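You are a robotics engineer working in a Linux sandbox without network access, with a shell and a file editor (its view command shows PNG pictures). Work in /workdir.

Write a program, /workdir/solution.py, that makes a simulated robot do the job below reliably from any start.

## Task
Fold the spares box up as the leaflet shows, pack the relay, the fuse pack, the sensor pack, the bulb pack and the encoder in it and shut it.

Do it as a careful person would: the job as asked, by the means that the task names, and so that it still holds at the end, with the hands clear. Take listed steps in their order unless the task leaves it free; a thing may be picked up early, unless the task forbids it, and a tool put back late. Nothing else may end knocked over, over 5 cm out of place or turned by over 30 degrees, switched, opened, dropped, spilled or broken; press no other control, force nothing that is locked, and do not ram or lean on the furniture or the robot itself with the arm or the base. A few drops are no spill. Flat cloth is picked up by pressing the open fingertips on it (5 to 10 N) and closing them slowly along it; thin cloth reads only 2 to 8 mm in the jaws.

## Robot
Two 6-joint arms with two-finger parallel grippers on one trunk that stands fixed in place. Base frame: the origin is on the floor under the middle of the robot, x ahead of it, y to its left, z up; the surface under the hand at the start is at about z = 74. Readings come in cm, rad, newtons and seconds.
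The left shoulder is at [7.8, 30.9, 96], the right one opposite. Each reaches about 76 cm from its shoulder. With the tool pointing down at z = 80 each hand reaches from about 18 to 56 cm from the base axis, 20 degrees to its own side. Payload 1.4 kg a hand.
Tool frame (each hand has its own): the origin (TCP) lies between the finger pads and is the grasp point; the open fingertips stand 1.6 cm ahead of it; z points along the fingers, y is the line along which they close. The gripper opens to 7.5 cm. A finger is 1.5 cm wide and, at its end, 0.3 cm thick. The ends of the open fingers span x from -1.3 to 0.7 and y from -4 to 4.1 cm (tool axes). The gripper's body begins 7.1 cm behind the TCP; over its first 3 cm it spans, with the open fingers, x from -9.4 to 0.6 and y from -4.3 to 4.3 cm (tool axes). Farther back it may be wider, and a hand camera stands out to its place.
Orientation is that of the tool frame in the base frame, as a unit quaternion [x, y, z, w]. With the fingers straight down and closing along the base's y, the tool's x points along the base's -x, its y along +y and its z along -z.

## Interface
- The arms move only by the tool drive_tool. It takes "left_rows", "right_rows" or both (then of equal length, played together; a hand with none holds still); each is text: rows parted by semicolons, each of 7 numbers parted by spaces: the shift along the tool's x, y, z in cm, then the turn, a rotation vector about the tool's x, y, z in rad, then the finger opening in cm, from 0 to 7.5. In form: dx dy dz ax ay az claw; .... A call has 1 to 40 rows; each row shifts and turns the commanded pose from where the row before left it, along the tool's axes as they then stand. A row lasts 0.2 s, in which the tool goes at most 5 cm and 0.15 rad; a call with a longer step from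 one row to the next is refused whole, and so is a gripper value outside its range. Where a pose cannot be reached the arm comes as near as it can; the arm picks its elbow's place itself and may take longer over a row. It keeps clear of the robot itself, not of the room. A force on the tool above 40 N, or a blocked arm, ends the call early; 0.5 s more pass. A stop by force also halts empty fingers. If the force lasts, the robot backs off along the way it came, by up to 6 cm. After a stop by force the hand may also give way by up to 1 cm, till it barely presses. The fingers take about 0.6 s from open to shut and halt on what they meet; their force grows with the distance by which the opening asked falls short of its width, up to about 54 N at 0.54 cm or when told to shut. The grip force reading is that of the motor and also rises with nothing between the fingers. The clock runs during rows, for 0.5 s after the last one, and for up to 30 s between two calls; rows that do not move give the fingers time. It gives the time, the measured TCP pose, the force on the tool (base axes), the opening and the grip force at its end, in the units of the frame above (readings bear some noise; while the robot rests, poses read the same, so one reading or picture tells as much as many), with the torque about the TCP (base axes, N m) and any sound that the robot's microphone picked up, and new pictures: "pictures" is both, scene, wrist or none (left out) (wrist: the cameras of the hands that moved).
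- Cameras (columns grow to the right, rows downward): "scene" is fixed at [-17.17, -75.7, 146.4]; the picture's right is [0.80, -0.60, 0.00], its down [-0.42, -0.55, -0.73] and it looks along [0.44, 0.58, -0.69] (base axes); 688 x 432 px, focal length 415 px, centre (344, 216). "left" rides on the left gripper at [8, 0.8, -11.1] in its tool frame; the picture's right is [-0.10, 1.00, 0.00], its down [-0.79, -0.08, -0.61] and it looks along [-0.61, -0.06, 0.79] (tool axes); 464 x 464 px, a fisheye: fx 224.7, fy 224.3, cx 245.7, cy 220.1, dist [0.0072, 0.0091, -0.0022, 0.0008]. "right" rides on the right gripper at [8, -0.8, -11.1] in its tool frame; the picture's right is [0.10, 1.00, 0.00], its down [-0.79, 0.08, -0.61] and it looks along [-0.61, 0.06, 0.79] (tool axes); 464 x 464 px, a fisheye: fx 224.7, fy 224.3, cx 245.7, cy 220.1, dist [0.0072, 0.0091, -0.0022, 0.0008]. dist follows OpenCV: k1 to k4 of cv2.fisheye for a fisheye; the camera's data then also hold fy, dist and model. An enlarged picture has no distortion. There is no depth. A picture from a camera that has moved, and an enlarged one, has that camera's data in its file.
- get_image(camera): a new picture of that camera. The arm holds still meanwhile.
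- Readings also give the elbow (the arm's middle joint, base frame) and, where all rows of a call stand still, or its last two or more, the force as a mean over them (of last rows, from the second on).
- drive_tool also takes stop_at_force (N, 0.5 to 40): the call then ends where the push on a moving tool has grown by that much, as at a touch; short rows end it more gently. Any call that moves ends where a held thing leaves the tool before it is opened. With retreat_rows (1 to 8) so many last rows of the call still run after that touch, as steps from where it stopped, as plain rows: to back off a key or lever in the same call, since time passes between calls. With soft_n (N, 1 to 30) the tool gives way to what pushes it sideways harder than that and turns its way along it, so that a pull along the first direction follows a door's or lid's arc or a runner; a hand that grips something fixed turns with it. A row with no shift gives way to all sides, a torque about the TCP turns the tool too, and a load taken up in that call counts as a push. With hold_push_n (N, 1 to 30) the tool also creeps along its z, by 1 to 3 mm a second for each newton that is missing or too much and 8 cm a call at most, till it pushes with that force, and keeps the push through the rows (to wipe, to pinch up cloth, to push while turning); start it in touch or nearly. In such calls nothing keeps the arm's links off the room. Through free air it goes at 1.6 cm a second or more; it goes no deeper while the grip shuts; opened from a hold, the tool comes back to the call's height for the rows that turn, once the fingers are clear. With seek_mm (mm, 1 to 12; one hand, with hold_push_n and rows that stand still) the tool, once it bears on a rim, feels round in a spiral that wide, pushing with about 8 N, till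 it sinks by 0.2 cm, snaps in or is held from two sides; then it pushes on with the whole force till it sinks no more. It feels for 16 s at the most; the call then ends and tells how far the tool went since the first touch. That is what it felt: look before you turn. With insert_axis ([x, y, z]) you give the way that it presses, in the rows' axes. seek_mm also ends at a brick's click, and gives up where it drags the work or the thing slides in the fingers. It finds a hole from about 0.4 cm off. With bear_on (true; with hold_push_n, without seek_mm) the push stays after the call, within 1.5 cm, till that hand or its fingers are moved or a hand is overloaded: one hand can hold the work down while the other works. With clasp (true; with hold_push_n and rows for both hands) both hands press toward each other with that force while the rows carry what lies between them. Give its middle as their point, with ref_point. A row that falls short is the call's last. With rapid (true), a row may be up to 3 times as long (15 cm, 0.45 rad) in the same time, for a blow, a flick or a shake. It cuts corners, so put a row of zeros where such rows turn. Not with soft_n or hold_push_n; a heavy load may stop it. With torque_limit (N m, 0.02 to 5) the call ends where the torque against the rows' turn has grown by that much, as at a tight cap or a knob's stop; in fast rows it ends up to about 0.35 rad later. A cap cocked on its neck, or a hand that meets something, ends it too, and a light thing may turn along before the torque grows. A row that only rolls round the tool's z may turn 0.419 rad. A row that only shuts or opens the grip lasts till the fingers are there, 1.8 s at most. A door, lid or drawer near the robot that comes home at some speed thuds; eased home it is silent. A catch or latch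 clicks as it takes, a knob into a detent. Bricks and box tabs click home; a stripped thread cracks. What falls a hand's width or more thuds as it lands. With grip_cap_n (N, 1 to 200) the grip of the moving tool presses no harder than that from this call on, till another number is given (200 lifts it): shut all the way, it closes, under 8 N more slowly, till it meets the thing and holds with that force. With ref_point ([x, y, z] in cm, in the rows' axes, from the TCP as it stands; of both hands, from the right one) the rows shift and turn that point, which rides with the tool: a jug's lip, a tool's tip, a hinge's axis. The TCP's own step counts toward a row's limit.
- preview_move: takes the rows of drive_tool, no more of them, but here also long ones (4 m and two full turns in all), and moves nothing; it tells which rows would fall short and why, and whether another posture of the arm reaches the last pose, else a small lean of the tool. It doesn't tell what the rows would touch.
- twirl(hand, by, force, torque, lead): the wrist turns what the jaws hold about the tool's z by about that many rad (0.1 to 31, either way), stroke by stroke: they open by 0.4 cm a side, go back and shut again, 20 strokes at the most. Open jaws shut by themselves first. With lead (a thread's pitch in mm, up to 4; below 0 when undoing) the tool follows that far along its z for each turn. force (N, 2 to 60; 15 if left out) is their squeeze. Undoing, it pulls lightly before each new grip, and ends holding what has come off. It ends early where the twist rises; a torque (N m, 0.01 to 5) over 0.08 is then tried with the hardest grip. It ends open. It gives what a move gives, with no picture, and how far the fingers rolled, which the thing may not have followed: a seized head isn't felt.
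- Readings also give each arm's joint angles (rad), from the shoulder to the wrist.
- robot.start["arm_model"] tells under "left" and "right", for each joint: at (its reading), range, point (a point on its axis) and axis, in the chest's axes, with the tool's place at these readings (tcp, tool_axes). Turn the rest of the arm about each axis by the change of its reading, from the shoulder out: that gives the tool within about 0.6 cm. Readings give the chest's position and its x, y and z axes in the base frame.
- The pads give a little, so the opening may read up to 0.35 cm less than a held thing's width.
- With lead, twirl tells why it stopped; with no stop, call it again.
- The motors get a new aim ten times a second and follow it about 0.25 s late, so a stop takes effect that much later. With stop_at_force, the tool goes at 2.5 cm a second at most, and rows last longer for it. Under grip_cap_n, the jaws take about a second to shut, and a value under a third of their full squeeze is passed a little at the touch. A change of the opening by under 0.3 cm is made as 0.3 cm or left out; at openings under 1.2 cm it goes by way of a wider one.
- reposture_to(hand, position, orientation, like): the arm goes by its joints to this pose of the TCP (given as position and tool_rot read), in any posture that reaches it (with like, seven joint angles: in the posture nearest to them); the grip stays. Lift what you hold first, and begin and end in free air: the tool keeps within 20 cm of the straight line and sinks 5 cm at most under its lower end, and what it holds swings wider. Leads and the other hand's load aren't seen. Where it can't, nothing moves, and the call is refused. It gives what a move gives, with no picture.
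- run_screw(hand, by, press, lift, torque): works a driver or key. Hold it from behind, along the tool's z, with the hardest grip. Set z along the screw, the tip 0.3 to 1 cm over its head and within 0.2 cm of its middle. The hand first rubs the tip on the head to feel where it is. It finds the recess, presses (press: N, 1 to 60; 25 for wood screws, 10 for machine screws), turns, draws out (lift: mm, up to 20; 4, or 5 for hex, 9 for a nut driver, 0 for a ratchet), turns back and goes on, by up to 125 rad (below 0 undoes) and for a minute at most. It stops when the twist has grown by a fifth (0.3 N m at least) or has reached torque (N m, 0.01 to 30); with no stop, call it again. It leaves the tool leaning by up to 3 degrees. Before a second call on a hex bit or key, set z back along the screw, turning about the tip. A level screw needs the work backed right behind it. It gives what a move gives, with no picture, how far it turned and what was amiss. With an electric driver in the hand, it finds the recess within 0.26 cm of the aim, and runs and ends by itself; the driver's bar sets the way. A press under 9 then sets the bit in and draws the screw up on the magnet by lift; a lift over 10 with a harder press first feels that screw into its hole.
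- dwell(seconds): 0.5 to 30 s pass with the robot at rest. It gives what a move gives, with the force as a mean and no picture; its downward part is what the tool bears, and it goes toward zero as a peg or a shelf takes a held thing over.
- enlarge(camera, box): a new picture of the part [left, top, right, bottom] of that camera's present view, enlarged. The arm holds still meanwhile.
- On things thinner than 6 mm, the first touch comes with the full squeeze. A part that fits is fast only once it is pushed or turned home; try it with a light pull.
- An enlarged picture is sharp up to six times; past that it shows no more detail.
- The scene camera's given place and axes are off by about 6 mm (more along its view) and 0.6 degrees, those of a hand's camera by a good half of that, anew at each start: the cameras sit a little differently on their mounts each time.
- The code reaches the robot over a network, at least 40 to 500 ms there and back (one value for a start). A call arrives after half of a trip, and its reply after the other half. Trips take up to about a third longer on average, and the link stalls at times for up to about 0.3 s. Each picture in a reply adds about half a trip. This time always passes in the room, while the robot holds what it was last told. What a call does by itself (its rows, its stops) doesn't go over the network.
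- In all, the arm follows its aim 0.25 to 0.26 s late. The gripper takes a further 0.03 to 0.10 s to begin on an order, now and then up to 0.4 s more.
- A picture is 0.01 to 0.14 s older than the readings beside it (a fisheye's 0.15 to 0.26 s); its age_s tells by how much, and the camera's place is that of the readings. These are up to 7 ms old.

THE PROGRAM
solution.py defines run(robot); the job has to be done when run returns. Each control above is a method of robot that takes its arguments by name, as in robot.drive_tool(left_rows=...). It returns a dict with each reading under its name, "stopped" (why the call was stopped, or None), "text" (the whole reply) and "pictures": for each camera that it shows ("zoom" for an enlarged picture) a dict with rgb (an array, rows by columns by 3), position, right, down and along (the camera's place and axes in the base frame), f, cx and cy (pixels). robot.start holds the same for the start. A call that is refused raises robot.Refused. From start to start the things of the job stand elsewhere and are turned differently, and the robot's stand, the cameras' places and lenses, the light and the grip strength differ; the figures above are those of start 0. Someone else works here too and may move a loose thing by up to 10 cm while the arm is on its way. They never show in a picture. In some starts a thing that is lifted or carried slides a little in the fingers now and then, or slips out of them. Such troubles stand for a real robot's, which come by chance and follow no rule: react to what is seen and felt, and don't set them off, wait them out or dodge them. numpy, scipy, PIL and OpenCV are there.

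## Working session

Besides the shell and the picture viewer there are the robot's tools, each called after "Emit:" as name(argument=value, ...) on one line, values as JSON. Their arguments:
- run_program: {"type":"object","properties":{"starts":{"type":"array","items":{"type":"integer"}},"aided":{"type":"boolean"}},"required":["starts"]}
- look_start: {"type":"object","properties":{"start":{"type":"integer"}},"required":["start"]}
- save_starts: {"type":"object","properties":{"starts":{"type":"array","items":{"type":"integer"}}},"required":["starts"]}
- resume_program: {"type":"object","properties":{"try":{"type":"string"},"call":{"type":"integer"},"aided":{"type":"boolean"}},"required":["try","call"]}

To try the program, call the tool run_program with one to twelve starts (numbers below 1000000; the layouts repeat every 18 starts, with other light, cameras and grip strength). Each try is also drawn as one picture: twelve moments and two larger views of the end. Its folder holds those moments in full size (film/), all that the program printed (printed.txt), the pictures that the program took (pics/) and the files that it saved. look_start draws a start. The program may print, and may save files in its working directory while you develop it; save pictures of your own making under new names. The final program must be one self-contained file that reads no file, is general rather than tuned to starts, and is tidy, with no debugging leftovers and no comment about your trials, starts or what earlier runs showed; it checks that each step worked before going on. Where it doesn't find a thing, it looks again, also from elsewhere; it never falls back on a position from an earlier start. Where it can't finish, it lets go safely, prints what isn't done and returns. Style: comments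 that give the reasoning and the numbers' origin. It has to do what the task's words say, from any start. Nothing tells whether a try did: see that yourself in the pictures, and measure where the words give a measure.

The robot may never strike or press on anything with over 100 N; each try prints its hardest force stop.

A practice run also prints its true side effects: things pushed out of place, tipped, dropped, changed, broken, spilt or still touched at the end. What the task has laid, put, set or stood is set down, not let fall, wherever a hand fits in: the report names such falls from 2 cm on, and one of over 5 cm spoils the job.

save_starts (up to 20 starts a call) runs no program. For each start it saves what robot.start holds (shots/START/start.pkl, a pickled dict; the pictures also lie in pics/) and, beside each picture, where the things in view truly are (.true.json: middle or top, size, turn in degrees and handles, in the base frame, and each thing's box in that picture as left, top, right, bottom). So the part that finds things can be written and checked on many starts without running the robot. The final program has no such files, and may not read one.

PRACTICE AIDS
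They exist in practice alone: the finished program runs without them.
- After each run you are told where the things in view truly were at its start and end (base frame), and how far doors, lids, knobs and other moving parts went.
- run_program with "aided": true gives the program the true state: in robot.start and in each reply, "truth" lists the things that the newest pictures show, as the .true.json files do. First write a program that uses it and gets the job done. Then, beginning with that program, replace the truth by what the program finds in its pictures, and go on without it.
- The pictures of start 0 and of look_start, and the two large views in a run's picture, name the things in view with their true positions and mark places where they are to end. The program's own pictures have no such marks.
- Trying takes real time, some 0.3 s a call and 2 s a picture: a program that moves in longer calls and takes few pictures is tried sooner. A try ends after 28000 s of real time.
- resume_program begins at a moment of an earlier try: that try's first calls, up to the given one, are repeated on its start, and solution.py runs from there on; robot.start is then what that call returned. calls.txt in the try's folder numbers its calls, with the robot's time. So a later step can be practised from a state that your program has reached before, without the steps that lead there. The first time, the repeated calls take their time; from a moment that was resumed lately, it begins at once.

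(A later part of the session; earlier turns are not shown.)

```bash
cd /workdir; cat src/c_box.py src/d_see.py
```

```text
# ---------------------------------------------------------------------------------------------------- the box
# The blank, measured on pictures of it, in the box's own frame: x toward its right side, y toward the lid, z up from
# the middle of the card. Each panel: parent, a point on its crease, the crease's axis, and its outline when flat.
CARD = 0.3


def _mirrored(half):
    return half + [(-x, y) for x, y in half[::-1]]


PANELS = {
    "base": (None, (0, 0), X, _mirrored([(9.65, -8.16), (9.65, 8.16)])),
    "front": ("base", (0, -8.16), -X, _mirrored([(9.8, -12.95), (9.8, -8.16)])),
    "top": ("front", (0, -12.95), -X, _mirrored([(9.4, -13.63), (9.4, -12.95)])),
    "inner": ("top", (0, -13.63), -X, _mirrored([(9.1, -18.3), (9.4, -13.63)])),
    "back": ("base", (0, 8.16), X, _mirrored([(9.65, 8.16), (9.65, 13.0)])),
    "lid": ("back", (0, 13.0), X, _mirrored([(9.25, 13.0), (9.25, 28.32)])),
    "flap": ("lid", (0, 28.32), X, _mirrored([(8.7, 28.32), (7.55, 32.3)])),
}
for _n, _s in (("right", 1), ("left", -1)):
    for _name, _parent, _point, _axis, _outline in (
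            ("side", "base", (9.65, 0), -_s * Y, [(9.65, -7.82), (14.48, -7.82), (14.48, 7.82), (9.65, 7.82)]),
            ("front ear", _n + " side", (0, -7.82), -X,
             [(10, -13.75), (13.3, -13.75), (14.27, -11.75), (14.27, -7.82), (10, -7.82)]),
            ("back ear", _n + " side", (0, 7.82), X, [(10, 7.82), (14.27, 7.82), (14.27, 11.4), (13.3, 13.35), (10, 13.35)]),
            ("wing", "lid", (9.17, 0), -_s * Y,
             [(9.17, 13.65), (10, 13.85), (11.2, 14.8), (12.4, 16.4), (13.2, 18), (13.2, 26.15), (9.17, 27.7)]),
            ("tab", "inner", (0, -18.3), -X, [(3.8, -18.6), (6.85, -18.6), (7.05, -18.3), (3.6, -18.3)])):
        PANELS[_n + " " + _name] = (_parent, (_s * _point[0], _point[1]), _axis, [(_s * x, y) for x, y in _outline][::_s])
NAMES = list(PANELS)
PARENT = [NAMES.index(p[0] or "base") for p in PANELS.values()]
PIVOT = np.array([(*p[1], 0) for p in PANELS.values()], float)
AXIS = np.array([p[2] for p in PANELS.values()])
OUTLINE = [np.array(p[3], np.float32) for p in PANELS.values()]
CARRIES = np.eye(len(NAMES), dtype=bool)            # [a, b]: panel b swings with the crease of panel a
for _k in range(len(NAMES) - 1, 0, -1):
    CARRIES[PARENT[_k]] |= CARRIES[_k]


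def _inside(k, points):
    """How deep flat points lie inside the (convex) outline of panel k."""
    a = OUTLINE[k]
    along = unit(np.roll(a, -1, 0) - a)
    inward = np.c_[-along[:, 1], along[:, 0]]
    return (points[..., :2] @ inward.T - (a * inward).sum(1)).min(-1)


def _samples():
    """Points 0.6 cm apart round each panel (panel, place, outward normal, is it a cut edge), and some on its face."""
    rim, face = [], []
    for k, corners in enumerate(OUTLINE):
        for a, b in zip(corners, np.roll(corners, -1, 0)):
            count, normal = max(1, int(norm(b - a) / .6)), unit([b[1] - a[1], a[0] - b[0]])
            for p in a + (np.arange(count)[:, None] + .5) / count * (b - a):
                joined = any(_inside(j, p + .05 * normal) > 0 for j in range(len(NAMES)) if k == PARENT[j] or j == PARENT[k])
                rim.append((k, *p, 0, *normal, 0, not joined))
        grid = np.stack(np.meshgrid(np.arange(-14.4, 15, 1.6), np.arange(-18, 33, 1.6)), -1).reshape(-1, 2)
        face += [(k, *p, 0) for p in np.vstack([grid[_inside(k, grid) > 0], corners])]
    rim, face = np.array(rim), np.array(face)
    return rim[:, 0].astype(int), rim[:, 1:4], rim[:, 4:7], rim[:, 7] > 0, face[:, 0].astype(int), face[:, 1:]


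RIM_PANEL, RIM, RIM_NORMAL, RIM_CUT, FACE_PANEL, FACE = _samples()


class Box:
    """Where the box's base lies, and the angle of each crease (0 flat, 90 as in the finished box)."""

    def __init__(self, base, angles=None):
        self.base, self.angles = base, np.zeros(len(NAMES)) if angles is None else np.array(angles, float)

    def __getitem__(self, names):
        """The angle of a crease, or the sum for several that are parted by commas."""
        return sum(self.angles[NAMES.index(name)] for name in names.split(","))

    def bent(self, angles):
        return Box(self.base, [angles.get(n, a) for n, a in zip(NAMES, self.angles)])

    def moved(self, dx, dy, deg):
        return Box(pose(p=(dx, dy, 0)) @ about(self.base[:3, 3], Z, deg) @ self.base, self.angles)

    def panels(self):
        """For each panel, the pose that takes its flat outline to where it is now."""
        T = about(PIVOT, AXIS, self.angles)
        T[0] = self.base
        for k in range(1, len(NAMES)):
            T[k] = T[PARENT[k]] @ T[k]
        return T

    def point(self, name, flat):
        return apply(self.panels()[NAMES.index(name)], flat)

    def cloud(self, without=()):
        keep = ~np.isin(FACE_PANEL, [NAMES.index(n) for n in without])
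        return apply(self.panels()[FACE_PANEL[keep]], FACE[keep])

    def flat(self):
        """The same box with its base exactly level on the table."""
        return Box(pose(turn(Z, heading(self.base)), [*self.base[:2, 3], TABLE + CARD / 2]), self.angles)

    def hit(self, eye, rays, margin=0.0):
        """[panel, ray]: the distance at which the ray from `eye` meets the panel; infinite if it misses."""
        far = np.full((len(NAMES), len(rays)), np.inf)
        for k, T in enumerate(self.panels()):
            o, d = apply(inv(T), eye), rays @ T[:3, :3]
            t = -o[2] / np.where(abs(d[:, 2]) < 1e-6, 1e-6, d[:, 2])
            met = (t > 0) & (_inside(k, o + t[:, None] * d) > -margin)
            far[k, met] = t[met]
        return far



# ---------------------------------------------------------------------------------------------------- pictures
def camera_pose(picture):
    u, _, v = np.linalg.svd(np.column_stack([picture["right"], picture["down"], picture["along"]]))
    return pose(u @ v, picture["position"])


def sample(image, px):
    px = np.asarray(px, np.float32)
    rows = px.reshape(-1, px.shape[-2], 2)
    return cv2.remap(image, rows[..., 0], rows[..., 1], cv2.INTER_LINEAR).reshape(px.shape[:-1] + image.shape[2:])


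def filled(shape, polygons):
    mask = np.zeros(shape, np.float32)
    for corners in polygons:
        cv2.fillPoly(mask, [np.clip(corners * 8, -4e4, 4e4).round().astype(np.int32)], 1, shift=3)
    return mask


def warmth(rgb):
    """About +0.10 on card, -0.14 on the blue table and 0 on grey; the 60 keeps grain in the dark from counting."""
    return (rgb[..., 0] - rgb[..., 2]) / (rgb.sum(-1) + 60)


class View:
    """A picture with its camera, and with what its colours say about card and table."""

    def __init__(self, picture, T, centres, radii):
        """`centres` and `radii` are the balls that wrap the robot's arms."""
        self.T = T
        self.focal = np.array([picture["f"], picture.get("fy", picture["f"])])
        self.centre = np.array([picture["cx"], picture["cy"]]) - .5
        self.lens = [*picture["dist"][::-1], 1] if picture.get("model") == "fisheye" else None
        rgb = cv2.GaussianBlur(np.asarray(picture["rgb"], np.float32), (0, 0), .7)
        table = warmth(rgb) < -.1
        if table.sum() > 1000:                       # the table's blue serves as the white balance
            rgb *= np.float32([78, 104, 133]) / np.median(rgb[table], 0)
        self.rgb, self.warm, self.light = rgb, warmth(rgb), rgb.mean(-1)
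        self.green = (rgb[..., 1] - (rgb[..., 0] + rgb[..., 2]) / 2) / (rgb.sum(-1) + 60)
        arms = np.zeros(self.light.shape, np.uint8)
        for centre, px, radius in zip(apply(inv(T), centres), self.pixel(centres), radii):
            if centre[2] > 0 and norm(centre) > radius + 1:
                size = np.arcsin(min(radius / norm(centre), .9)) if self.lens else radius / centre[2]
                cv2.circle(arms, tuple(px.astype(int)), int(self.focal[0] * size), 1, -1)
        # Grey is floor or leaflet, unless an arm may be there; then it says nothing, like the fisheye's black corners.
        self.blind = (arms > 0) & (abs(self.warm) < .06) | (self.light < 8)
        card = np.clip((self.warm - .03) / .03, 0, 1) * (self.warm < .22) * (self.light < 225)
        blue = np.clip((-self.warm - .05) / .04, 0, 1)
        self.evidence = (card - np.maximum(blue, .6 * (self.warm < .02)) * ~self.blind).astype(np.float32)
        # A cut edge shows its flutes as a dark line on the card.
        closed = cv2.morphologyEx(self.light, cv2.MORPH_CLOSE, np.ones((9, 9), np.uint8))
        amid = cv2.blur(card.astype(np.float32), (11, 11))
        self.line = cv2.GaussianBlur(np.clip(1 - self.light / (closed + 1), 0, .5) * (amid > .7), (0, 0), 1.3)
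        # At a panel's edge the colour steps by some 5 % a pixel; on bare card it changes by 1 %.
        slope = norm(np.stack([*np.gradient(np.log(self.light + 10)), *np.gradient(3 * self.warm)], -1))
        free = cv2.dilate(self.blind.astype(np.uint8), np.ones((5, 5))) == 0
        self.step = cv2.GaussianBlur((np.minimum(slope, .08) - .025) * (amid > .25) * free, (0, 0), 1.5)

    def pixel(self, points, T=None):
        d = apply(inv(self.T if T is None else T), points)
        if self.lens is None:
            return self.centre + self.focal * d[..., :2] / np.maximum(d[..., 2:], 1e-2)
        r = norm(d[..., :2])[..., None] + 1e-9
        angle = np.arctan2(r, d[..., 2:])
        return self.centre + self.focal * d[..., :2] / r * angle * np.polyval(self.lens, angle ** 2)

    def ray(self, px):
        m = (np.asarray(px, float) - self.centre) / self.focal
        depth = np.ones_like(m[..., :1])
        if self.lens is not None:
            angle = r = norm(m)[..., None] + 1e-9
            for _ in range(5):
                angle = r / np.polyval(self.lens, angle ** 2)
            m, depth = m / r * np.sin(angle), np.cos(angle)
        return rotate(self.T, unit(np.concatenate([m, depth], -1)))

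    def at_height(self, rays, z):
        return self.T[:3, 3] + rays * (z - self.T[2, 3]) / np.minimum(rays[..., 2:], -1e-3)

    def edges(self, box):
        """The box's rim points that are not hidden by it: their numbers, flat places, normals in the picture and
        lengths in pixels, whether they have the background behind them, and whether they show a raised cut edge."""
        T = box.panels()[RIM_PANEL]
        p, out, up = apply(T, RIM), rotate(T, RIM_NORMAL), T[:, :3, 2]
        eye = self.T[:3, 3]
        px = self.pixel(p)
        along = self.pixel(p + .05 * np.cross(up, out)) - px
        n = unit(np.c_[along[:, 1], -along[:, 0]] + 1e-9)
        n *= np.sign(((self.pixel(p + .05 * out) - px) * n).sum(1) + 1e-9)[:, None]
        # Of the card's two faces, the one that reaches farther out in the picture makes the outline.
        face = np.sign(((self.pixel(p + .05 * up) - px) * n).sum(1)) * CARD / 2
        outer = self.pixel(p + face[:, None] * up)
        far = box.hit(eye, unit(p - eye))
        far[RIM_PANEL, np.arange(len(p))] = np.inf
        shown = np.flatnonzero(far.min(0) > norm(p - eye) - .5)
        clear = np.all([np.isinf(box.hit(eye, self.ray(outer + k * n), .1)).all(0) for k in (3.5, 7)], 0)
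        line = ~clear & RIM_CUT & ((unit(eye - p) * out).sum(1) > .25) & (apply(inv(box.base), p)[:, 2] > 1)
        flat = RIM + (face * ~line)[:, None] * Z
        return shown, flat[shown], n[shown], norm(along)[shown] * .6 / .05, clear[shown], line[shown]

    def agreement(self, box, inner=False):
        """Card-coloured pixels inside the box's outline less the table-coloured ones; with `inner`, also the steps
        of light along its cut edges, a full one weighing as much as a band of card 9 pixels wide."""
        px = self.pixel(apply(box.panels()[RIM_PANEL], RIM))
        mask = filled(self.light.shape, [px[RIM_PANEL == k] for k in range(len(NAMES))])
        score = cv2.sumElems(self.evidence * mask)[0]
        if inner:
            index, _, _, length, _, _ = self.edges(box)
            score += 150 * (sample(self.step, px[index]) * length)[RIM_CUT[index]].sum()
        return score

    def match(self, box, reach):
        """For each expected edge point, the pixel of the likeliest real edge within `reach` pixels across it."""
        index, flat, n, _, clear, line = self.edges(box)
        px = self.pixel(apply(box.panels()[RIM_PANEL[index]], flat))
        keep = (clear | line) & (sample(self.light, px) > 8)
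        index, flat, n, line, px = index[keep], flat[keep], n[keep], line[keep], px[keep]
        if len(index) < 10:
            return index[:0], flat[:0], n[:0], n[:0], 0
        steps = np.arange(-reach - 3, reach + 3.01, .5)
        path = px[:, None] + steps[:, None] * n[:, None]
        warm, evidence, dark = sample(self.warm, path), sample(self.evidence, path), sample(self.line, path)
        border = (warm[:, 4:-8] - warm[:, 8:-4]) * (evidence[:, :-12] > .3) * (evidence[:, 12:] < -.3)
        strength = np.where(line[:, None], dark[:, 6:-6] - .04, border) * np.exp(-.3 * (steps[6:-6] / reach) ** 2)
        best = strength.argmax(1)
        rows, mid = np.arange(len(best)), np.clip(best, 1, strength.shape[1] - 2)
        before, peak, after = (strength[rows, mid + k] for k in (-1, 0, 1))
        offset = steps[6:-6][best] + .5 * np.clip(.5 * (before - after) / np.minimum(before - 2 * peak + after, -1e-6), -.5, .5)
        found = (peak > .04) & (best == mid)
        # An outline point counts as refuted where the picture shows only card, or only table, on both sides of it.
        inner, outer = evidence[:, len(steps) // 2 - 6], evidence[:, len(steps) // 2 + 6]
        refuted = ~line & ~found & ((inner < -.5) | (outer > .5))
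        return index[found], flat[found], n[found], (px + offset[:, None] * n)[found], refuted.sum()


def shifted(view, box, slack, unknown):
    """The box moved by up to `slack` cm, and by 4 degrees for each of them, to where its outline has card inside it
    and table outside. Panels that swing with the `unknown` creases are left out."""
    known = ~CARRIES[[NAMES.index(n) for n in unknown]].any(0)
    steps = np.array(list(itertools.product(np.linspace(-1, 1, 11), repeat=3)))
    while slack > .6:
        index, flat, n, _, clear, _ = view.edges(box)
        use = clear & known[RIM_PANEL[index]]
        if use.sum() < 20:
            break
        p = apply(box.panels()[RIM_PANEL[index]], flat)[use][::2]
        across = unit(view.ray(view.pixel(p) + n[use][::2]) - view.ray(view.pixel(p))) * max(slack / 5, .3)
        moves = placed(turn(Z, 4 * slack * steps[:, 2]), box.base[:3, 3] + slack * steps * [1, 1, 0], box.base[:3, 3])
        inner, outer = (sample(view.evidence, view.pixel(apply(moves[:, None], p + s * across))) for s in (-1, 1))
        # Of places that fit alike, the nearest is taken.
        score = (np.minimum(inner, -outer) + .3 * (inner - outer)).sum(1) - 2 * norm(steps) ** 2
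        box, slack = Box(moves[score.argmax()] @ box.base, box.angles), slack / 3
    return box


def swung(view, box, ranges, step):
    """The box with each of the creases, in turn, at the angle in its range that fits best, or at the nearest of those
    that fit alike. A key of `ranges` may name several creases, parted by commas, that bend alike."""
    for names, (low, high) in ranges.items():
        tries = [box.bent(dict.fromkeys(names.split(","), a)) for a in np.linspace(low, high, int((high - low) / step) + 2)]
        box = max(tries, key=lambda b: view.agreement(b, True) - .4 * abs(b[names] - box[names]))
    return box


def decided(view, box, ranges):
    """Whether each of these creases fits clearly better as it is than at any angle that is 25 degrees or more away.
    One that is hidden or seen edge-on fits alike at many; 60 is what a strip of card 8 pixels square counts for."""
    others = [box.bent(dict.fromkeys(names.split(","), a)) for names, ends in ranges.items()
              for a in np.linspace(*ends, 14) if abs(a * len(names.split(",")) - box[names]) > 25]
    return view.agreement(box, True) > 60 + max((view.agreement(other, True) for other in others), default=-np.inf)


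def search(view, box, slack, ranges):
    """Coarse fit of the box's place and of the angles in `ranges`."""
    box = shifted(view, box, slack, [n for names in ranges for n in names.split(",")])
    if len(ranges) == 2:                   # two creases may hide each other's error, so all their pairs are tried
        grids = [[dict.fromkeys(names.split(","), a) for a in np.linspace(*ends, 9)] for names, ends in ranges.items()]
        box = max((box.bent({**a, **b}) for a, b in itertools.product(*grids)), key=view.agreement)
    box = swung(view, box, ranges, 4)
    for step in (.4, .2):
        for _ in range(8):
            best = max([box] + [box.moved(*(s * step * e * [1, 1, 3])) for e in np.eye(3) for s in (1, -1)], key=view.agreement)
            if best is box:
                break
            box = best
    return swung(view, box, ranges, 3)


def refine(view, box, lift, spread, reaches=(10, 6, 4, 3)):
    """Fine fit to the edges. `lift` (cm) and `spread` (degrees, for each crease) say how far the box may seem to be
    off the table and its creases off their known angles. Returns the box, the edge points that agree with it and
    the number that don't."""
    known = box.angles
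    weight = 1 / np.r_[5, 5, lift, lift * 2, lift * 2, 15, spread[1:]] ** 2
    for reach in reaches:
        index, flat, n, seen, refuted = view.match(box, reach)
        if len(index) < 15:
            return box, None, refuted
        for _ in range(3):
            T = box.panels()
            p = apply(T[RIM_PANEL[index]], flat)
            miss = ((view.pixel(p) - seen) * n).sum(1)
            slope = np.stack([((view.pixel(p + .01 * e) - seen) * n).sum(1) - miss for e in np.eye(3)], 1) / .01
            axes = np.vstack([np.eye(3), rotate(T, AXIS)[1:]])
            pivots = np.vstack([np.tile(T[0, :3, 3], (3, 1)), apply(T, PIVOT)[1:]])
            swings = (np.cross(axes, p[:, None] - pivots) * slope[:, None]).sum(-1) * np.radians(1)
            J = np.c_[slope, swings * np.vstack([np.ones((3, len(p))), CARRIES[1:, RIM_PANEL[index]]]).T]
            # Neighbouring points share their errors, so each counts as good to 2 pixels only.
            w = .25 / (1 + (3 * miss / reach) ** 2) ** 2
            off = np.r_[0, 0, T[0, 2, 3] - TABLE - CARD / 2, np.degrees([-T[0, 1, 2], T[0, 0, 2]]), 0, (box.angles - known)[1:]]
            x = -np.linalg.solve(J.T @ (J * w[:, None]) + np.diag(weight), J.T @ (w * miss) + weight * off)
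            box = Box(pose(spin(np.radians(x[3:6])) @ T[0, :3, :3], T[0, :3, 3] + x[:3]), box.angles + np.r_[0, x[6:]])
    good = abs(miss) < 1.5
    return box, (index[good], flat[good], n[good], seen[good]), refuted + (~good).sum()


# The table is mapped in cells of 0.5 cm, over all that the arms can reach.
CELL, CORNER = 0.5, np.array([-10.0, -90.0])
GRID = np.stack([*np.meshgrid(*(c + CELL * np.arange(n) for c, n in zip(CORNER, (220, 320))), indexing="ij"),
                 np.full((220, 320), TABLE)], -1)


def lookup(field, points):
    cell = np.clip(np.round((points[..., :2] - CORNER) / CELL).astype(int), 0, np.array(field.shape) - 1)
    return field[cell[..., 0], cell[..., 1]]


def find_blank(views):
    """The flat blank: where its shape covers the most card and the least table, tried every cm and 4 degrees."""
    seen = sum(sample(v.evidence, v.pixel(GRID[::2, ::2])) for v in views).astype(np.float32)
    best = -np.inf
    for yaw in range(0, 360, 4):
        shape = filled((73, 73), [(corners @ turn(Z, yaw)[:2, :2].T + 36)[:, ::-1] for corners in OUTLINE])
        # Card just outside the outline speaks against a place, too.
        score = cv2.filter2D(seen, -1, 2 * shape - cv2.dilate(shape, np.ones((5, 5))), borderType=cv2.BORDER_CONSTANT)
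        cell = np.unravel_index(score.argmax(), score.shape)
        if score[cell] > best:
            best, box = score[cell], Box(pose(turn(Z, yaw), GRID[::2, ::2][cell] + CARD / 2 * Z))
    return box, best
```

```bash
cd /workdir; cat src/f_hands.py; ls; ls tries | tail -20; cat /tmp/pick.py /tmp/sheet.py
```

```text
# ---------------------------------------------------------------------------------------------------- moving
# Where an idle hand waits (joint angles): folded up high on its own side, pointing down and away from the work.
PARKED = {"left": np.array([.5, -.2, 1.7, 1.2, 0, 0]), "right": np.array([-.9, -.2, 1.7, 1.2, 0, 0])}
NOTHING = np.zeros((0, 3))


class Hands:
    """Drives the arms, by aims for their joints, and keeps them off the room, the box, the items and each other."""

    def __init__(self, robot):
        self.robot, self.now = robot, dict(robot.start)
        self.arm = {h: Arm(robot.start, h) for h in HANDS}
        self.aim = {h: self.joints(h) for h in HANDS}
        self.claw = {h: OPEN for h in HANDS}
        self.bias = {h: np.zeros(6) for h in HANDS}      # how far the joints rest short of their aims
        self.adrift = set(HANDS)                         # hands whose aim is known only roughly, as after a stop
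        self.room = self.box = self.carrier = None       # `carrier` is the hand that has an item, if one has
        self.loose, self.clicks = [], 0                  # the items that lie about, and the clicks heard

    def call(self, name, **arguments):
        try:
            self.now.update(getattr(self.robot, name)(**arguments))
        except self.robot.Refused as refusal:
            raise Failed("the robot refused a move (%s)" % refusal) from None
        self.clicks += self.now["text"].count("click")

    def joints(self, h):
        return self.arm[h].joints(self.now[h + "_joint angles"])

    def pose(self, h):
        return self.arm[h].true_pose(self.joints(h))

    def opening(self, h):
        return self.now[h + "_opening"]

    def litter(self, but=None):
        return np.vstack([NOTHING] + [item.cloud() for item in self.loose if item is not but])

    def play(self, h, postures, claws=None, lead=0, step=4.0, still=0, repairs=8, pictures="none", **options):
        """Goes through the postures, with the aim `lead` beyond each, by at most `step` cm a row, and stays for `still`
        rows more. Returns why the robot stopped short, if it did."""
        arm, aims = self.arm[h], np.reshape(postures + lead, (-1, 6))
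        claws = np.broadcast_to(np.clip(self.claw[h] if claws is None else claws, 0, OPEN), len(aims))
        path = [np.r_[self.aim[h], self.claw[h]]]
        for goal in np.c_[np.clip(aims, arm.low + .02, arm.high - .02), claws]:
            T = arm.read_pose(np.linspace(path[-1], goal, 11)[:, :6])
            D = inv(T[:-1]) @ T[1:]
            count = 10 * max(norm(D[:, :3, 3]).max() / step, norm(rotvec(D[:, :3, :3])).max() / min(.14, step * .06))
            path += list(np.linspace(path[-1], goal, int(count) + 2)[1:])
        path = np.array(path + path[-1:] * still)
        for first in range(0, len(path) - 1, 40):
            part = path[first:first + 41]
            T = arm.read_pose(part[:, :6])
            D = inv(T[:-1]) @ T[1:]
            rows = ";".join(" ".join("%.6f" % v for v in row) for row in np.c_[D[:, :3, 3], rotvec(D[:, :3, :3]), part[1:, 6]])
            self.call("drive_tool", **{h + "_rows": rows}, **options, pictures=pictures if first + 41 >= len(path) else "none")
            self.aim[h], self.claw[h], why = part[-1, :6], part[-1, 6], self.now["stopped"]
            if why:
                row = re.search(r"row (\d+)", why)
                rest = path[first + min(int(row[1]) if row else 40, len(part) - 1):]
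                self.stopped(h, rest[0, 6], repairs)
                # The robot also stops whenever card that pressed on the pads comes free, as it does in folding.
                if "held thing" in why and self.carrier != h and repairs:
                    return self.play(h, rest[:, :6], rest[:, 6], step=step, repairs=repairs - 1, pictures=pictures, **options)
                return why
            if "out of reach" in self.now["text"]:
                self.aim[h] = self.joints(h) + np.broadcast_to(lead, aims.shape)[-1]
                self.adrift.add(h)
                return "out of reach"
        return None

    def stopped(self, h, claw, repairs):
        """After a stop the robot aims both hands where they stand, so one that holds the box down needs its push anew."""
        other, aim = OTHER[h], self.aim[OTHER[h]]
        self.aim, self.claw[h], self.adrift = {k: self.joints(k) for k in HANDS}, claw, set(HANDS)
        if repairs and norm(aim - self.aim[other]) > .1:
            self.play(other, aim, step=1.2, repairs=0)

    def follow(self, h, poses, claws=None, push=None, **options):
        """Goes through true tool poses. `push` is (force, point of the tool) for the hand to bear on something."""
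        q = self.arm[h].solve(np.asarray(poses))
        return self.play(h, q, claws, self.bias[h] + (self.arm[h].give(q, *push) if push else 0), **options)

    def settle(self, h, T, claw=None, within=.25, **options):
        """Goes straight to T in free air, and aims off by what sag and friction leave, till the fingertips are there."""
        here = self.pose(h)
        stopped = self.follow(h, blend(here, T, np.linspace(0, 1, int(norm(T[:3, 3] - here[:3, 3]) / 2.5) + 2)[1:]), claw, **options)
        for _ in range(2):
            if stopped or norm(apply(self.pose(h), TIP) - apply(T, TIP)) < within:
                break
            self.bias[h] = np.clip(self.bias[h] + self.arm[h].solve(T) - self.joints(h), -.06, .06)
            stopped = self.follow(h, T)
        if stopped:
            raise Failed("the %s hand did not get to the work (%s)" % (h, stopped))

    def resync(self, h):
        """Rows are steps from the robot's own aim, so in free air that aim is set anew wherever it may differ from ours."""
        if h in self.adrift:
            aim = self.joints(h)
            try:
                self.call("reposture_to", hand=h, position=self.now[h + "_position"], orientation=self.now[h + "_tool_rot"],
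                          like=self.now[h + "_joint angles"])
            except Failed:                 # refused right beside the robot's own body; the rough aim will do to get away
                return
            self.aim[h] = aim
            self.adrift.discard(h)

    def wait(self, seconds):
        self.call("dwell", seconds=seconds)

    def clearance(self, h, q, opening, cloud, other=None, tips=True):
        """The least gap (cm) between the arm at each posture and the table, the room, `cloud` and the other arm at the
        posture `other`. Without `tips`, the fingers' ends may touch the table."""
        c, r = self.arm[h].balls(q, opening)
        counts = np.where(tips | (np.arange(len(r)) >= TIPS), 0, np.inf)
        gap = np.minimum(self.room.gap(c), c[..., 2] - TABLE + counts)
        if len(cloud):
            gap = np.minimum(gap, cKDTree(cloud).query(c, distance_upper_bound=15)[0])
        if other is not None:
            c2, r2 = self.arm[OTHER[h]].balls(other, self.claw[OTHER[h]])
            gap = np.minimum(gap, (cdist(c.reshape(-1, 3), c2) - r2).min(-1).reshape(gap.shape) - 1)
        return (gap - r).min(-1)

    def route(self, h, goal, claw):
        """A way through the joints' space, straight if that is free, else by way of two postures; and whether it will do."""
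        arm, start, cloud = self.arm[h], self.joints(h), np.vstack([self.box.cloud(), self.litter()])
        gap = lambda q: self.clearance(h, q, max(claw, self.opening(h)), cloud, self.joints(OTHER[h]))
        ends, tips = gap(np.array([start, goal])), apply(arm.read_pose(np.array([start, goal])), TIP)
        length = lambda a, b: norm((a - b) * [2, 2, 1.5, 1, 1, .5])

        def short(a, b):
            # Near its ends a way can't be freer than they are; from there it should gain room quickly, up to 3 cm,
            # or 5 cm for an item, which stands out of the fingers.
            q = np.linspace(a, b, 24)
            wanted = (ends + .2 * norm(apply(arm.read_pose(q), TIP)[..., None, :] - tips)).min(-1)
            return np.maximum(np.minimum(wanted, 5 if self.carrier == h else 3) - gap(q) - .3, 0).max(0)

        if ends[1] < -.5 or not short(start, goal):
            return [goal], ends[1] >= -.5
        # The postures to choose from: those straight over the two ends, and some drawn by lot round them and between.
        over = arm.solve(np.array([raised(arm.true_pose(q), up) for q in (start, goal) for up in (0, 4, 9, 15)]))
        seeds = np.vstack([over, np.linspace(over[2], over[6], 5), [np.r_[q[0], PARKED[h][1:5], q[5]] for q in (start, goal)]])
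        via = np.vstack([seeds, *(seeds + np.random.default_rng(0).normal(size=(10, *seeds.shape)) * [.2, .2, .3, .3, .2, .3])])
        via = np.clip(via, np.r_[arm.low[:2], .5, arm.low[3:]] + .08, arm.high - .08)
        first, last = short(start + 0 * via, via), short(via, goal + 0 * via)
        total = (length(start, via) + 6 * first)[:, None] + length(via[:, None], via) + (length(via, goal) + 6 * last)
        for ranks in np.split(np.argsort(total, axis=None)[:2000], [40, 300]):
            i, j = np.unravel_index(ranks, total.shape)
            between = short(via[i], via[j])
            k = (total[i, j] + 6 * between).argmin()
            worst = max(first[i[k]], between[k], last[j[k]])
            if between[k] < .5:
                break
        if worst >= 1.7: print("    route", h, "worst %.1f" % worst, ends, start, goal, self.joints(OTHER[h]))  # dbg
        return [via[i[k]], via[j[k]], goal], worst < 1.7

    def travel(self, h, goal, claw=None, alone=False, **options):
        """Takes the hand through free air to these joint angles. Unless `alone`, the other hand may be sent away."""
        claw = self.claw[h] if claw is None else claw
        if claw < self.claw[h] - 3:        # fingers that are to be shut need less room on the way, too
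            for _ in range(2):             # but first they rise, if they may still be astride a wall
                if self.clearance(h, self.joints(h), 0, self.box.cloud()) < 1:
                    self.play(h, self.arm[h].solve(raised(self.arm[h].true_pose(self.aim[h]), 2.5)))
            self.play(h, self.aim[h], claw)
        for _ in range(2):
            self.resync(h)
            way, free = self.route(h, goal, claw)
            if not free and not alone:
                self.park(OTHER[h], alone=True)
                way, free = self.route(h, goal, claw)
            if not free:
                raise Failed("there is no free way for the %s hand" % h)
            if self.play(h, np.array(way), claw, self.bias[h], step=4.8, **options) not in (None, "out of reach"):
                raise Failed("the %s hand was stopped on its way" % h)
            if norm(self.joints(h) - goal) < .15:
                return
            self.adrift.add(h)
        raise Failed("the %s hand did not get to its place" % h)

    def park(self, h, alone=False):
        if norm(self.joints(h) - PARKED[h]) > .2:
            self.travel(h, PARKED[h], alone=alone)

    def withdraw(self):
        """From wherever a step broke off, each hand stops pushing, sets down what it carries, lets go and draws back."""
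        for h in HANDS:
            if self.carrier == h and self.opening(h) > 1:
                T = self.pose(h)
                self.follow(h, raised(T, TABLE + .6 - apply(T, TIP)[2]), step=1, stop_at_force=10)
            # The box may not be where it is thought to be, so a hand that is low or has a grip counts as near it, too.
            near = self.clearance(h, self.joints(h), self.opening(h), np.vstack([self.box.cloud(), self.litter()])) < 1.5
            if near or apply(self.pose(h), TIP)[2] < TABLE + 12 or self.opening(h) > self.claw[h] + .1:
                self.play(h, self.joints(h), lead=self.bias[h], step=2)
                self.play(h, self.aim[h], self.opening(h) + 2.5, still=2)
                back = self.pose(h) @ pose(p=-3 * Z)
                q = self.arm[h].solve(np.array([raised(back, up) for up in (0, 4, 8)]))
                self.play(h, np.vstack([self.joints(h), q[self.arm[h].room(q) > -5]]), lead=self.bias[h], step=2)
        self.carrier = None

    def retire(self):
        """Leaves both hands empty and, as far as they can get there, parked."""
        for move in (self.withdraw, lambda: self.park("left"), lambda: self.park("right")) if self.room else ():
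            try:
                move()
            except Failed as failure:
                print("The hands may not be clear: %s." % failure)

    def picture(self, camera):
        """A hand's picture is up to 0.26 s older than the readings, so it is taken after a row of rest."""
        if camera in HANDS:
            self.play(camera, self.aim[camera], pictures="wrist")
        if camera not in HANDS or self.now["stopped"]:
            self.call("get_image", camera=camera)
        picture = self.now["pictures"][camera]
        balls = [self.arm[h].balls(self.joints(h), self.opening(h)) for h in HANDS]
        return View(picture, self.arm[camera].camera(self.joints(camera)) if camera in HANDS else camera_pose(picture),
                    np.vstack([c for c, _ in balls]), np.concatenate([r + (.5 if h == camera else 2) for h, (_, r) in zip(HANDS, balls)]))

    def viewpoints(self, h, points, near, far, count=4000):
        """Postures at which the hand's camera is `near` to `far` cm from these points, and how well it sees each:
        1 above the fingertips, 0.4 lower down, where the fingers hide half of the picture, 0 outside it."""
        arm, random = self.arm[h], np.random.default_rng(0)
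        along = unit(np.c_[random.uniform(-1.3, 1.3, (count, 2)), -np.ones(count)])
        R = frame(along, random.normal(size=(count, 3)))
        eye = points.mean(0) - along * random.uniform(near, far, (count, 1))
        q = arm.solve(pose(R @ turn(X, -random.uniform(8, 30, count)), eye) @ inv(arm.mount))
        q = q[arm.room(q) > 10]
        q = q[self.clearance(h, q, OPEN, self.box.cloud(), PARKED[OTHER[h]]) > 5] if len(q) else q
        d = unit(apply(inv(arm.camera(q))[:, None], points))
        return q, ((abs(d[..., :2]).max(-1) < sin(50)) & (d[..., 2] > .4) & (d[..., 1] < .35)) * np.where(d[..., 1] < -.17, 1, .4)

    def vantage(self, points, eye, used=()):
        """Takes a camera to where it sees the points from near `eye`, but not from where it has been `used` already.
        Returns its hand."""
        choices = []
        for h in HANDS:
            q, shown = self.viewpoints(h, points, 20, 38)
            eyes = self.arm[h].camera(q)[:, :3, 3]
            cost = norm(eyes - eye) / 5 + 10 * (1 - shown.mean(1)) + .5 * norm(q - self.joints(h)) + sum(5 * (norm(eyes - e) < 9) for e in used)
            choices += [(cost.min(), h, q[cost.argmin()])] if len(q) else []
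        if not choices:
            return None
        _, h, q = min(choices, key=lambda choice: choice[0])
        self.park(OTHER[h])
        self.travel(h, q, OPEN)
        return h
build.sh
dev
dev2
dev3
final.py
old
pics
runs
shots
solution.py
src
src_048
src_049
src_050
src_053
src_054
src_057
src_058
src_059
src_old
start0
tools
import sys,glob,cv2,numpy as np,os
out,cols,size=sys.argv[1],int(sys.argv[2]),int(sys.argv[3]);ims=[]
for spec in sys.argv[4:]:
    r,n,*box=spec.split(':');f=glob.glob(f'/workdir/runs/059_start{r}/pics/{int(n):03d}_*.png')[0];im=cv2.imread(f)
    if box: x,y,w=map(int,box);im=im[y:y+w,x:x+w]
    im=cv2.resize(im,(size,size),interpolation=cv2.INTER_CUBIC);cv2.putText(im,r+' '+os.path.basename(f)[:-4],(4,18),0,.6,(0,255,255),2);ims.append(im)
while len(ims)%cols: ims.append(0*ims[0])
cv2.imwrite(out,np.vstack([np.hstack(ims[i:i+cols]) for i in range(0,len(ims),cols)]))
import sys,glob,cv2,numpy as np,os
run,a,b=sys.argv[1],int(sys.argv[2]),int(sys.argv[3]);cols=int(sys.argv[4]) if len(sys.argv)>4 else 5;size=int(sys.argv[5]) if len(sys.argv)>5 else 330
fs=[f for f in sorted(glob.glob(f'/workdir/runs/{run}/pics/*.png'),key=lambda f:int(os.path.basename(f).split('_')[0])) if a<=int(os.path.basename(f).split('_')[0])<=b]
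ims=[]
for f in fs:
    im=cv2.resize(cv2.imread(f),(size,size),interpolation=cv2.INTER_AREA);cv2.putText(im,os.path.basename(f)[:-4],(4,18),0,.6,(0,255,255),2);ims.append(im)
while len(ims)%cols: ims.append(0*ims[0])
cv2.imwrite('/tmp/sheet_%s.png'%run[-3:],np.vstack([np.hstack(ims[i:i+cols]) for i in range(0,len(ims),cols)]));print(len(fs))ls: cannot access 'tries': No such file or directory
```

```bash
cd /workdir; ls runs/059_start104/pics | sort -n | tail -32 | tr '\n' ' '; echo; ls runs/059_start105/pics | sort -n | tail -32 | tr '\n' ' '; echo; cat runs/059_start104/printed.txt; cat runs/059_start105/printed.txt; cat tools/common.py; cat tools/ck.py | head -60; python3 /tmp/sheet.py 059_start104 895 990 5 330; python3 /tmp/sheet.py 059_start105 900 1100 5 330
```

```text
1072_right.json 1072_right.png 1080_right.json 1080_right.png 1085_right.json 1085_right.png 1088_left.json 1088_left.png 1098_right.json 1098_right.png 1109_left.json 1109_left.png 1115_right.json 1115_right.png 1125_right.json 1125_right.png 1133_right.json 1133_right.png 1138_right.json 1138_right.png 1141_left.json 1141_left.png 1149_left.json 1149_left.png 1160_left.json 1160_left.png 1164_right.json 1164_right.png 1173_right.json 1173_right.png 1181_right.json 1181_right.png 
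905_left.json 905_left.png 909_left.json 909_left.png 914_right.json 914_right.png 932_right.json 932_right.png 936_left.json 936_left.png 938_left.json 938_left.png 947_left.json 947_left.png 949_left.json 949_left.png 959_right.json 959_right.png 968_right.json 968_right.png 980_left.json 980_left.png 986_right.json 986_right.png 998_right.json 998_right.png 1006_right.json 1006_right.png 1010_right.json 1010_right.png 1028_left.json 1028_left.png 
Trying again, since the box or an item has been moved.
Trying again, since the left wing does not stay up.
Trying again, since the lid does not stay shut.
Trying again, since the lid does not go down.
Trying again, since the lid does not go down.
Trying again, since the lid does not go down.
Trying again, since the lid does not go down.
Not done: shutting the lid; the lid does not go down.
Trying again, since the right front ear does not stay in.
Trying again, since the front wall springs open.
Trying again, since the right hand did not get to the work (out of reach).
Trying again, since the right hand did not get to the work (out of reach).
Trying again, since the right hand did not get to the work (out of reach).
Trying again, since the right hand did not get to the work (out of reach).
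Trying again, since the right hand did not get to the work (out of reach).
Trying again, since the right hand did not get to the work (out of reach).
Trying again, since the right hand did not get to the work (out of reach).
Trying again, since the right hand did not get to the work (out of reach).
Trying again, since the right hand did not get to the work (out of reach).
Trying again, since the lid's wings do not go in.
Trying again, since the left wing is not between the fingers.
Trying again, since the lid's flap does not go in.
import sys,json,glob,pickle,time,numpy as np,cv2
np.set_printoptions(precision=2,suppress=True,linewidth=200)
def load_src(*names):
    g={}
    for n in names:
        f=glob.glob('/workdir/src/'+n+'*.py')[0]
        exec(compile(open(f).read(),f,'exec'),g)
    return g
def pic(path):
    d=json.load(open(path[:-4]+'.json'));d['rgb']=cv2.imread(path)[...,::-1].copy();return d
def sheet(ims,cols,path,scale=1):
    ims=[cv2.resize(i,None,fx=scale,fy=scale,interpolation=cv2.INTER_AREA) if scale!=1 else i for i in ims]
    h=max(i.shape[0] for i in ims);w=max(i.shape[1] for i in ims)
    W=np.zeros((h*((len(ims)+cols-1)//cols),w*cols,3),np.uint8)
    for k,i in enumerate(ims): W[k//cols*h:k//cols*h+i.shape[0],k%cols*w:k%cols*w+i.shape[1]]=i
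    cv2.imwrite(path,W[...,::-1])
def truth0(s):
    T={}
    for c in ['scene','left','right']:
        for t in json.load(open(f'/workdir/shots/{s}/pics/000_{c}.true.json'))['things']: T.setdefault(t['name'],t)
    return T
def start(s): return pickle.load(open(f'/workdir/shots/{s}/start.pkl','rb'))
# loads a checkpoint of a real run as a job that can plan
import sys,pickle,glob,os,builtins
from common import *
os.makedirs('/tmp/ck',exist_ok=True);os.chdir('/tmp/ck')
G=load_src(*'abcdefghijk');exec(open('/workdir/dev3/hooks.py').read(),G);G['print']=builtins.print
globals().update({k:v for k,v in G.items() if not k.startswith('__') and k not in('start','run','look','save')})
class Dummy:
    def __init__(s,st): s.start=st;s.Refused=Exception
def job_at(run,tag):
    c=pickle.load(open(glob.glob('/workdir/runs/%s/ck_*_%s.pkl'%(run,tag))[0],'rb'))
    return revive(c,Spy(Dummy(start(int(run.split('start')[1])%18))))
def survey_views(run):
    job=job_at(run,'s1');arms=job.hands.arm;n=int(glob.glob('/workdir/runs/%s/ck_*_s1.pkl'%run)[0].split('_')[-2]);V=[]
    st=start(int(run.split('start')[1])%18);b=[arms[h].balls(arms[h].joints(st[h+'_joint angles']),OPEN) for h in HANDS]
    for f in sorted(glob.glob('/workdir/runs/%s/pics/*.png'%run))[3:]:
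        k=int(os.path.basename(f)[:3]);cam=f.split('_')[-1][:-4];p=pic(f)
        if k>n: break
        if k==1: V.append(View(p,camera_pose(p),np.vstack([x[0] for x in b]),np.concatenate([x[1] for x in b])+2))
        elif cam!='scene' and k>4:
            a=arms[cam];cal=a.cal;a.cal=0*cal;q=a.solve(camera_pose(p)@inv(a.mount));a.cal=cal
            c,r=a.balls(q,OPEN);V.append(View(p,a.camera(q),c,r+.5))
    return job,V
13
16
```

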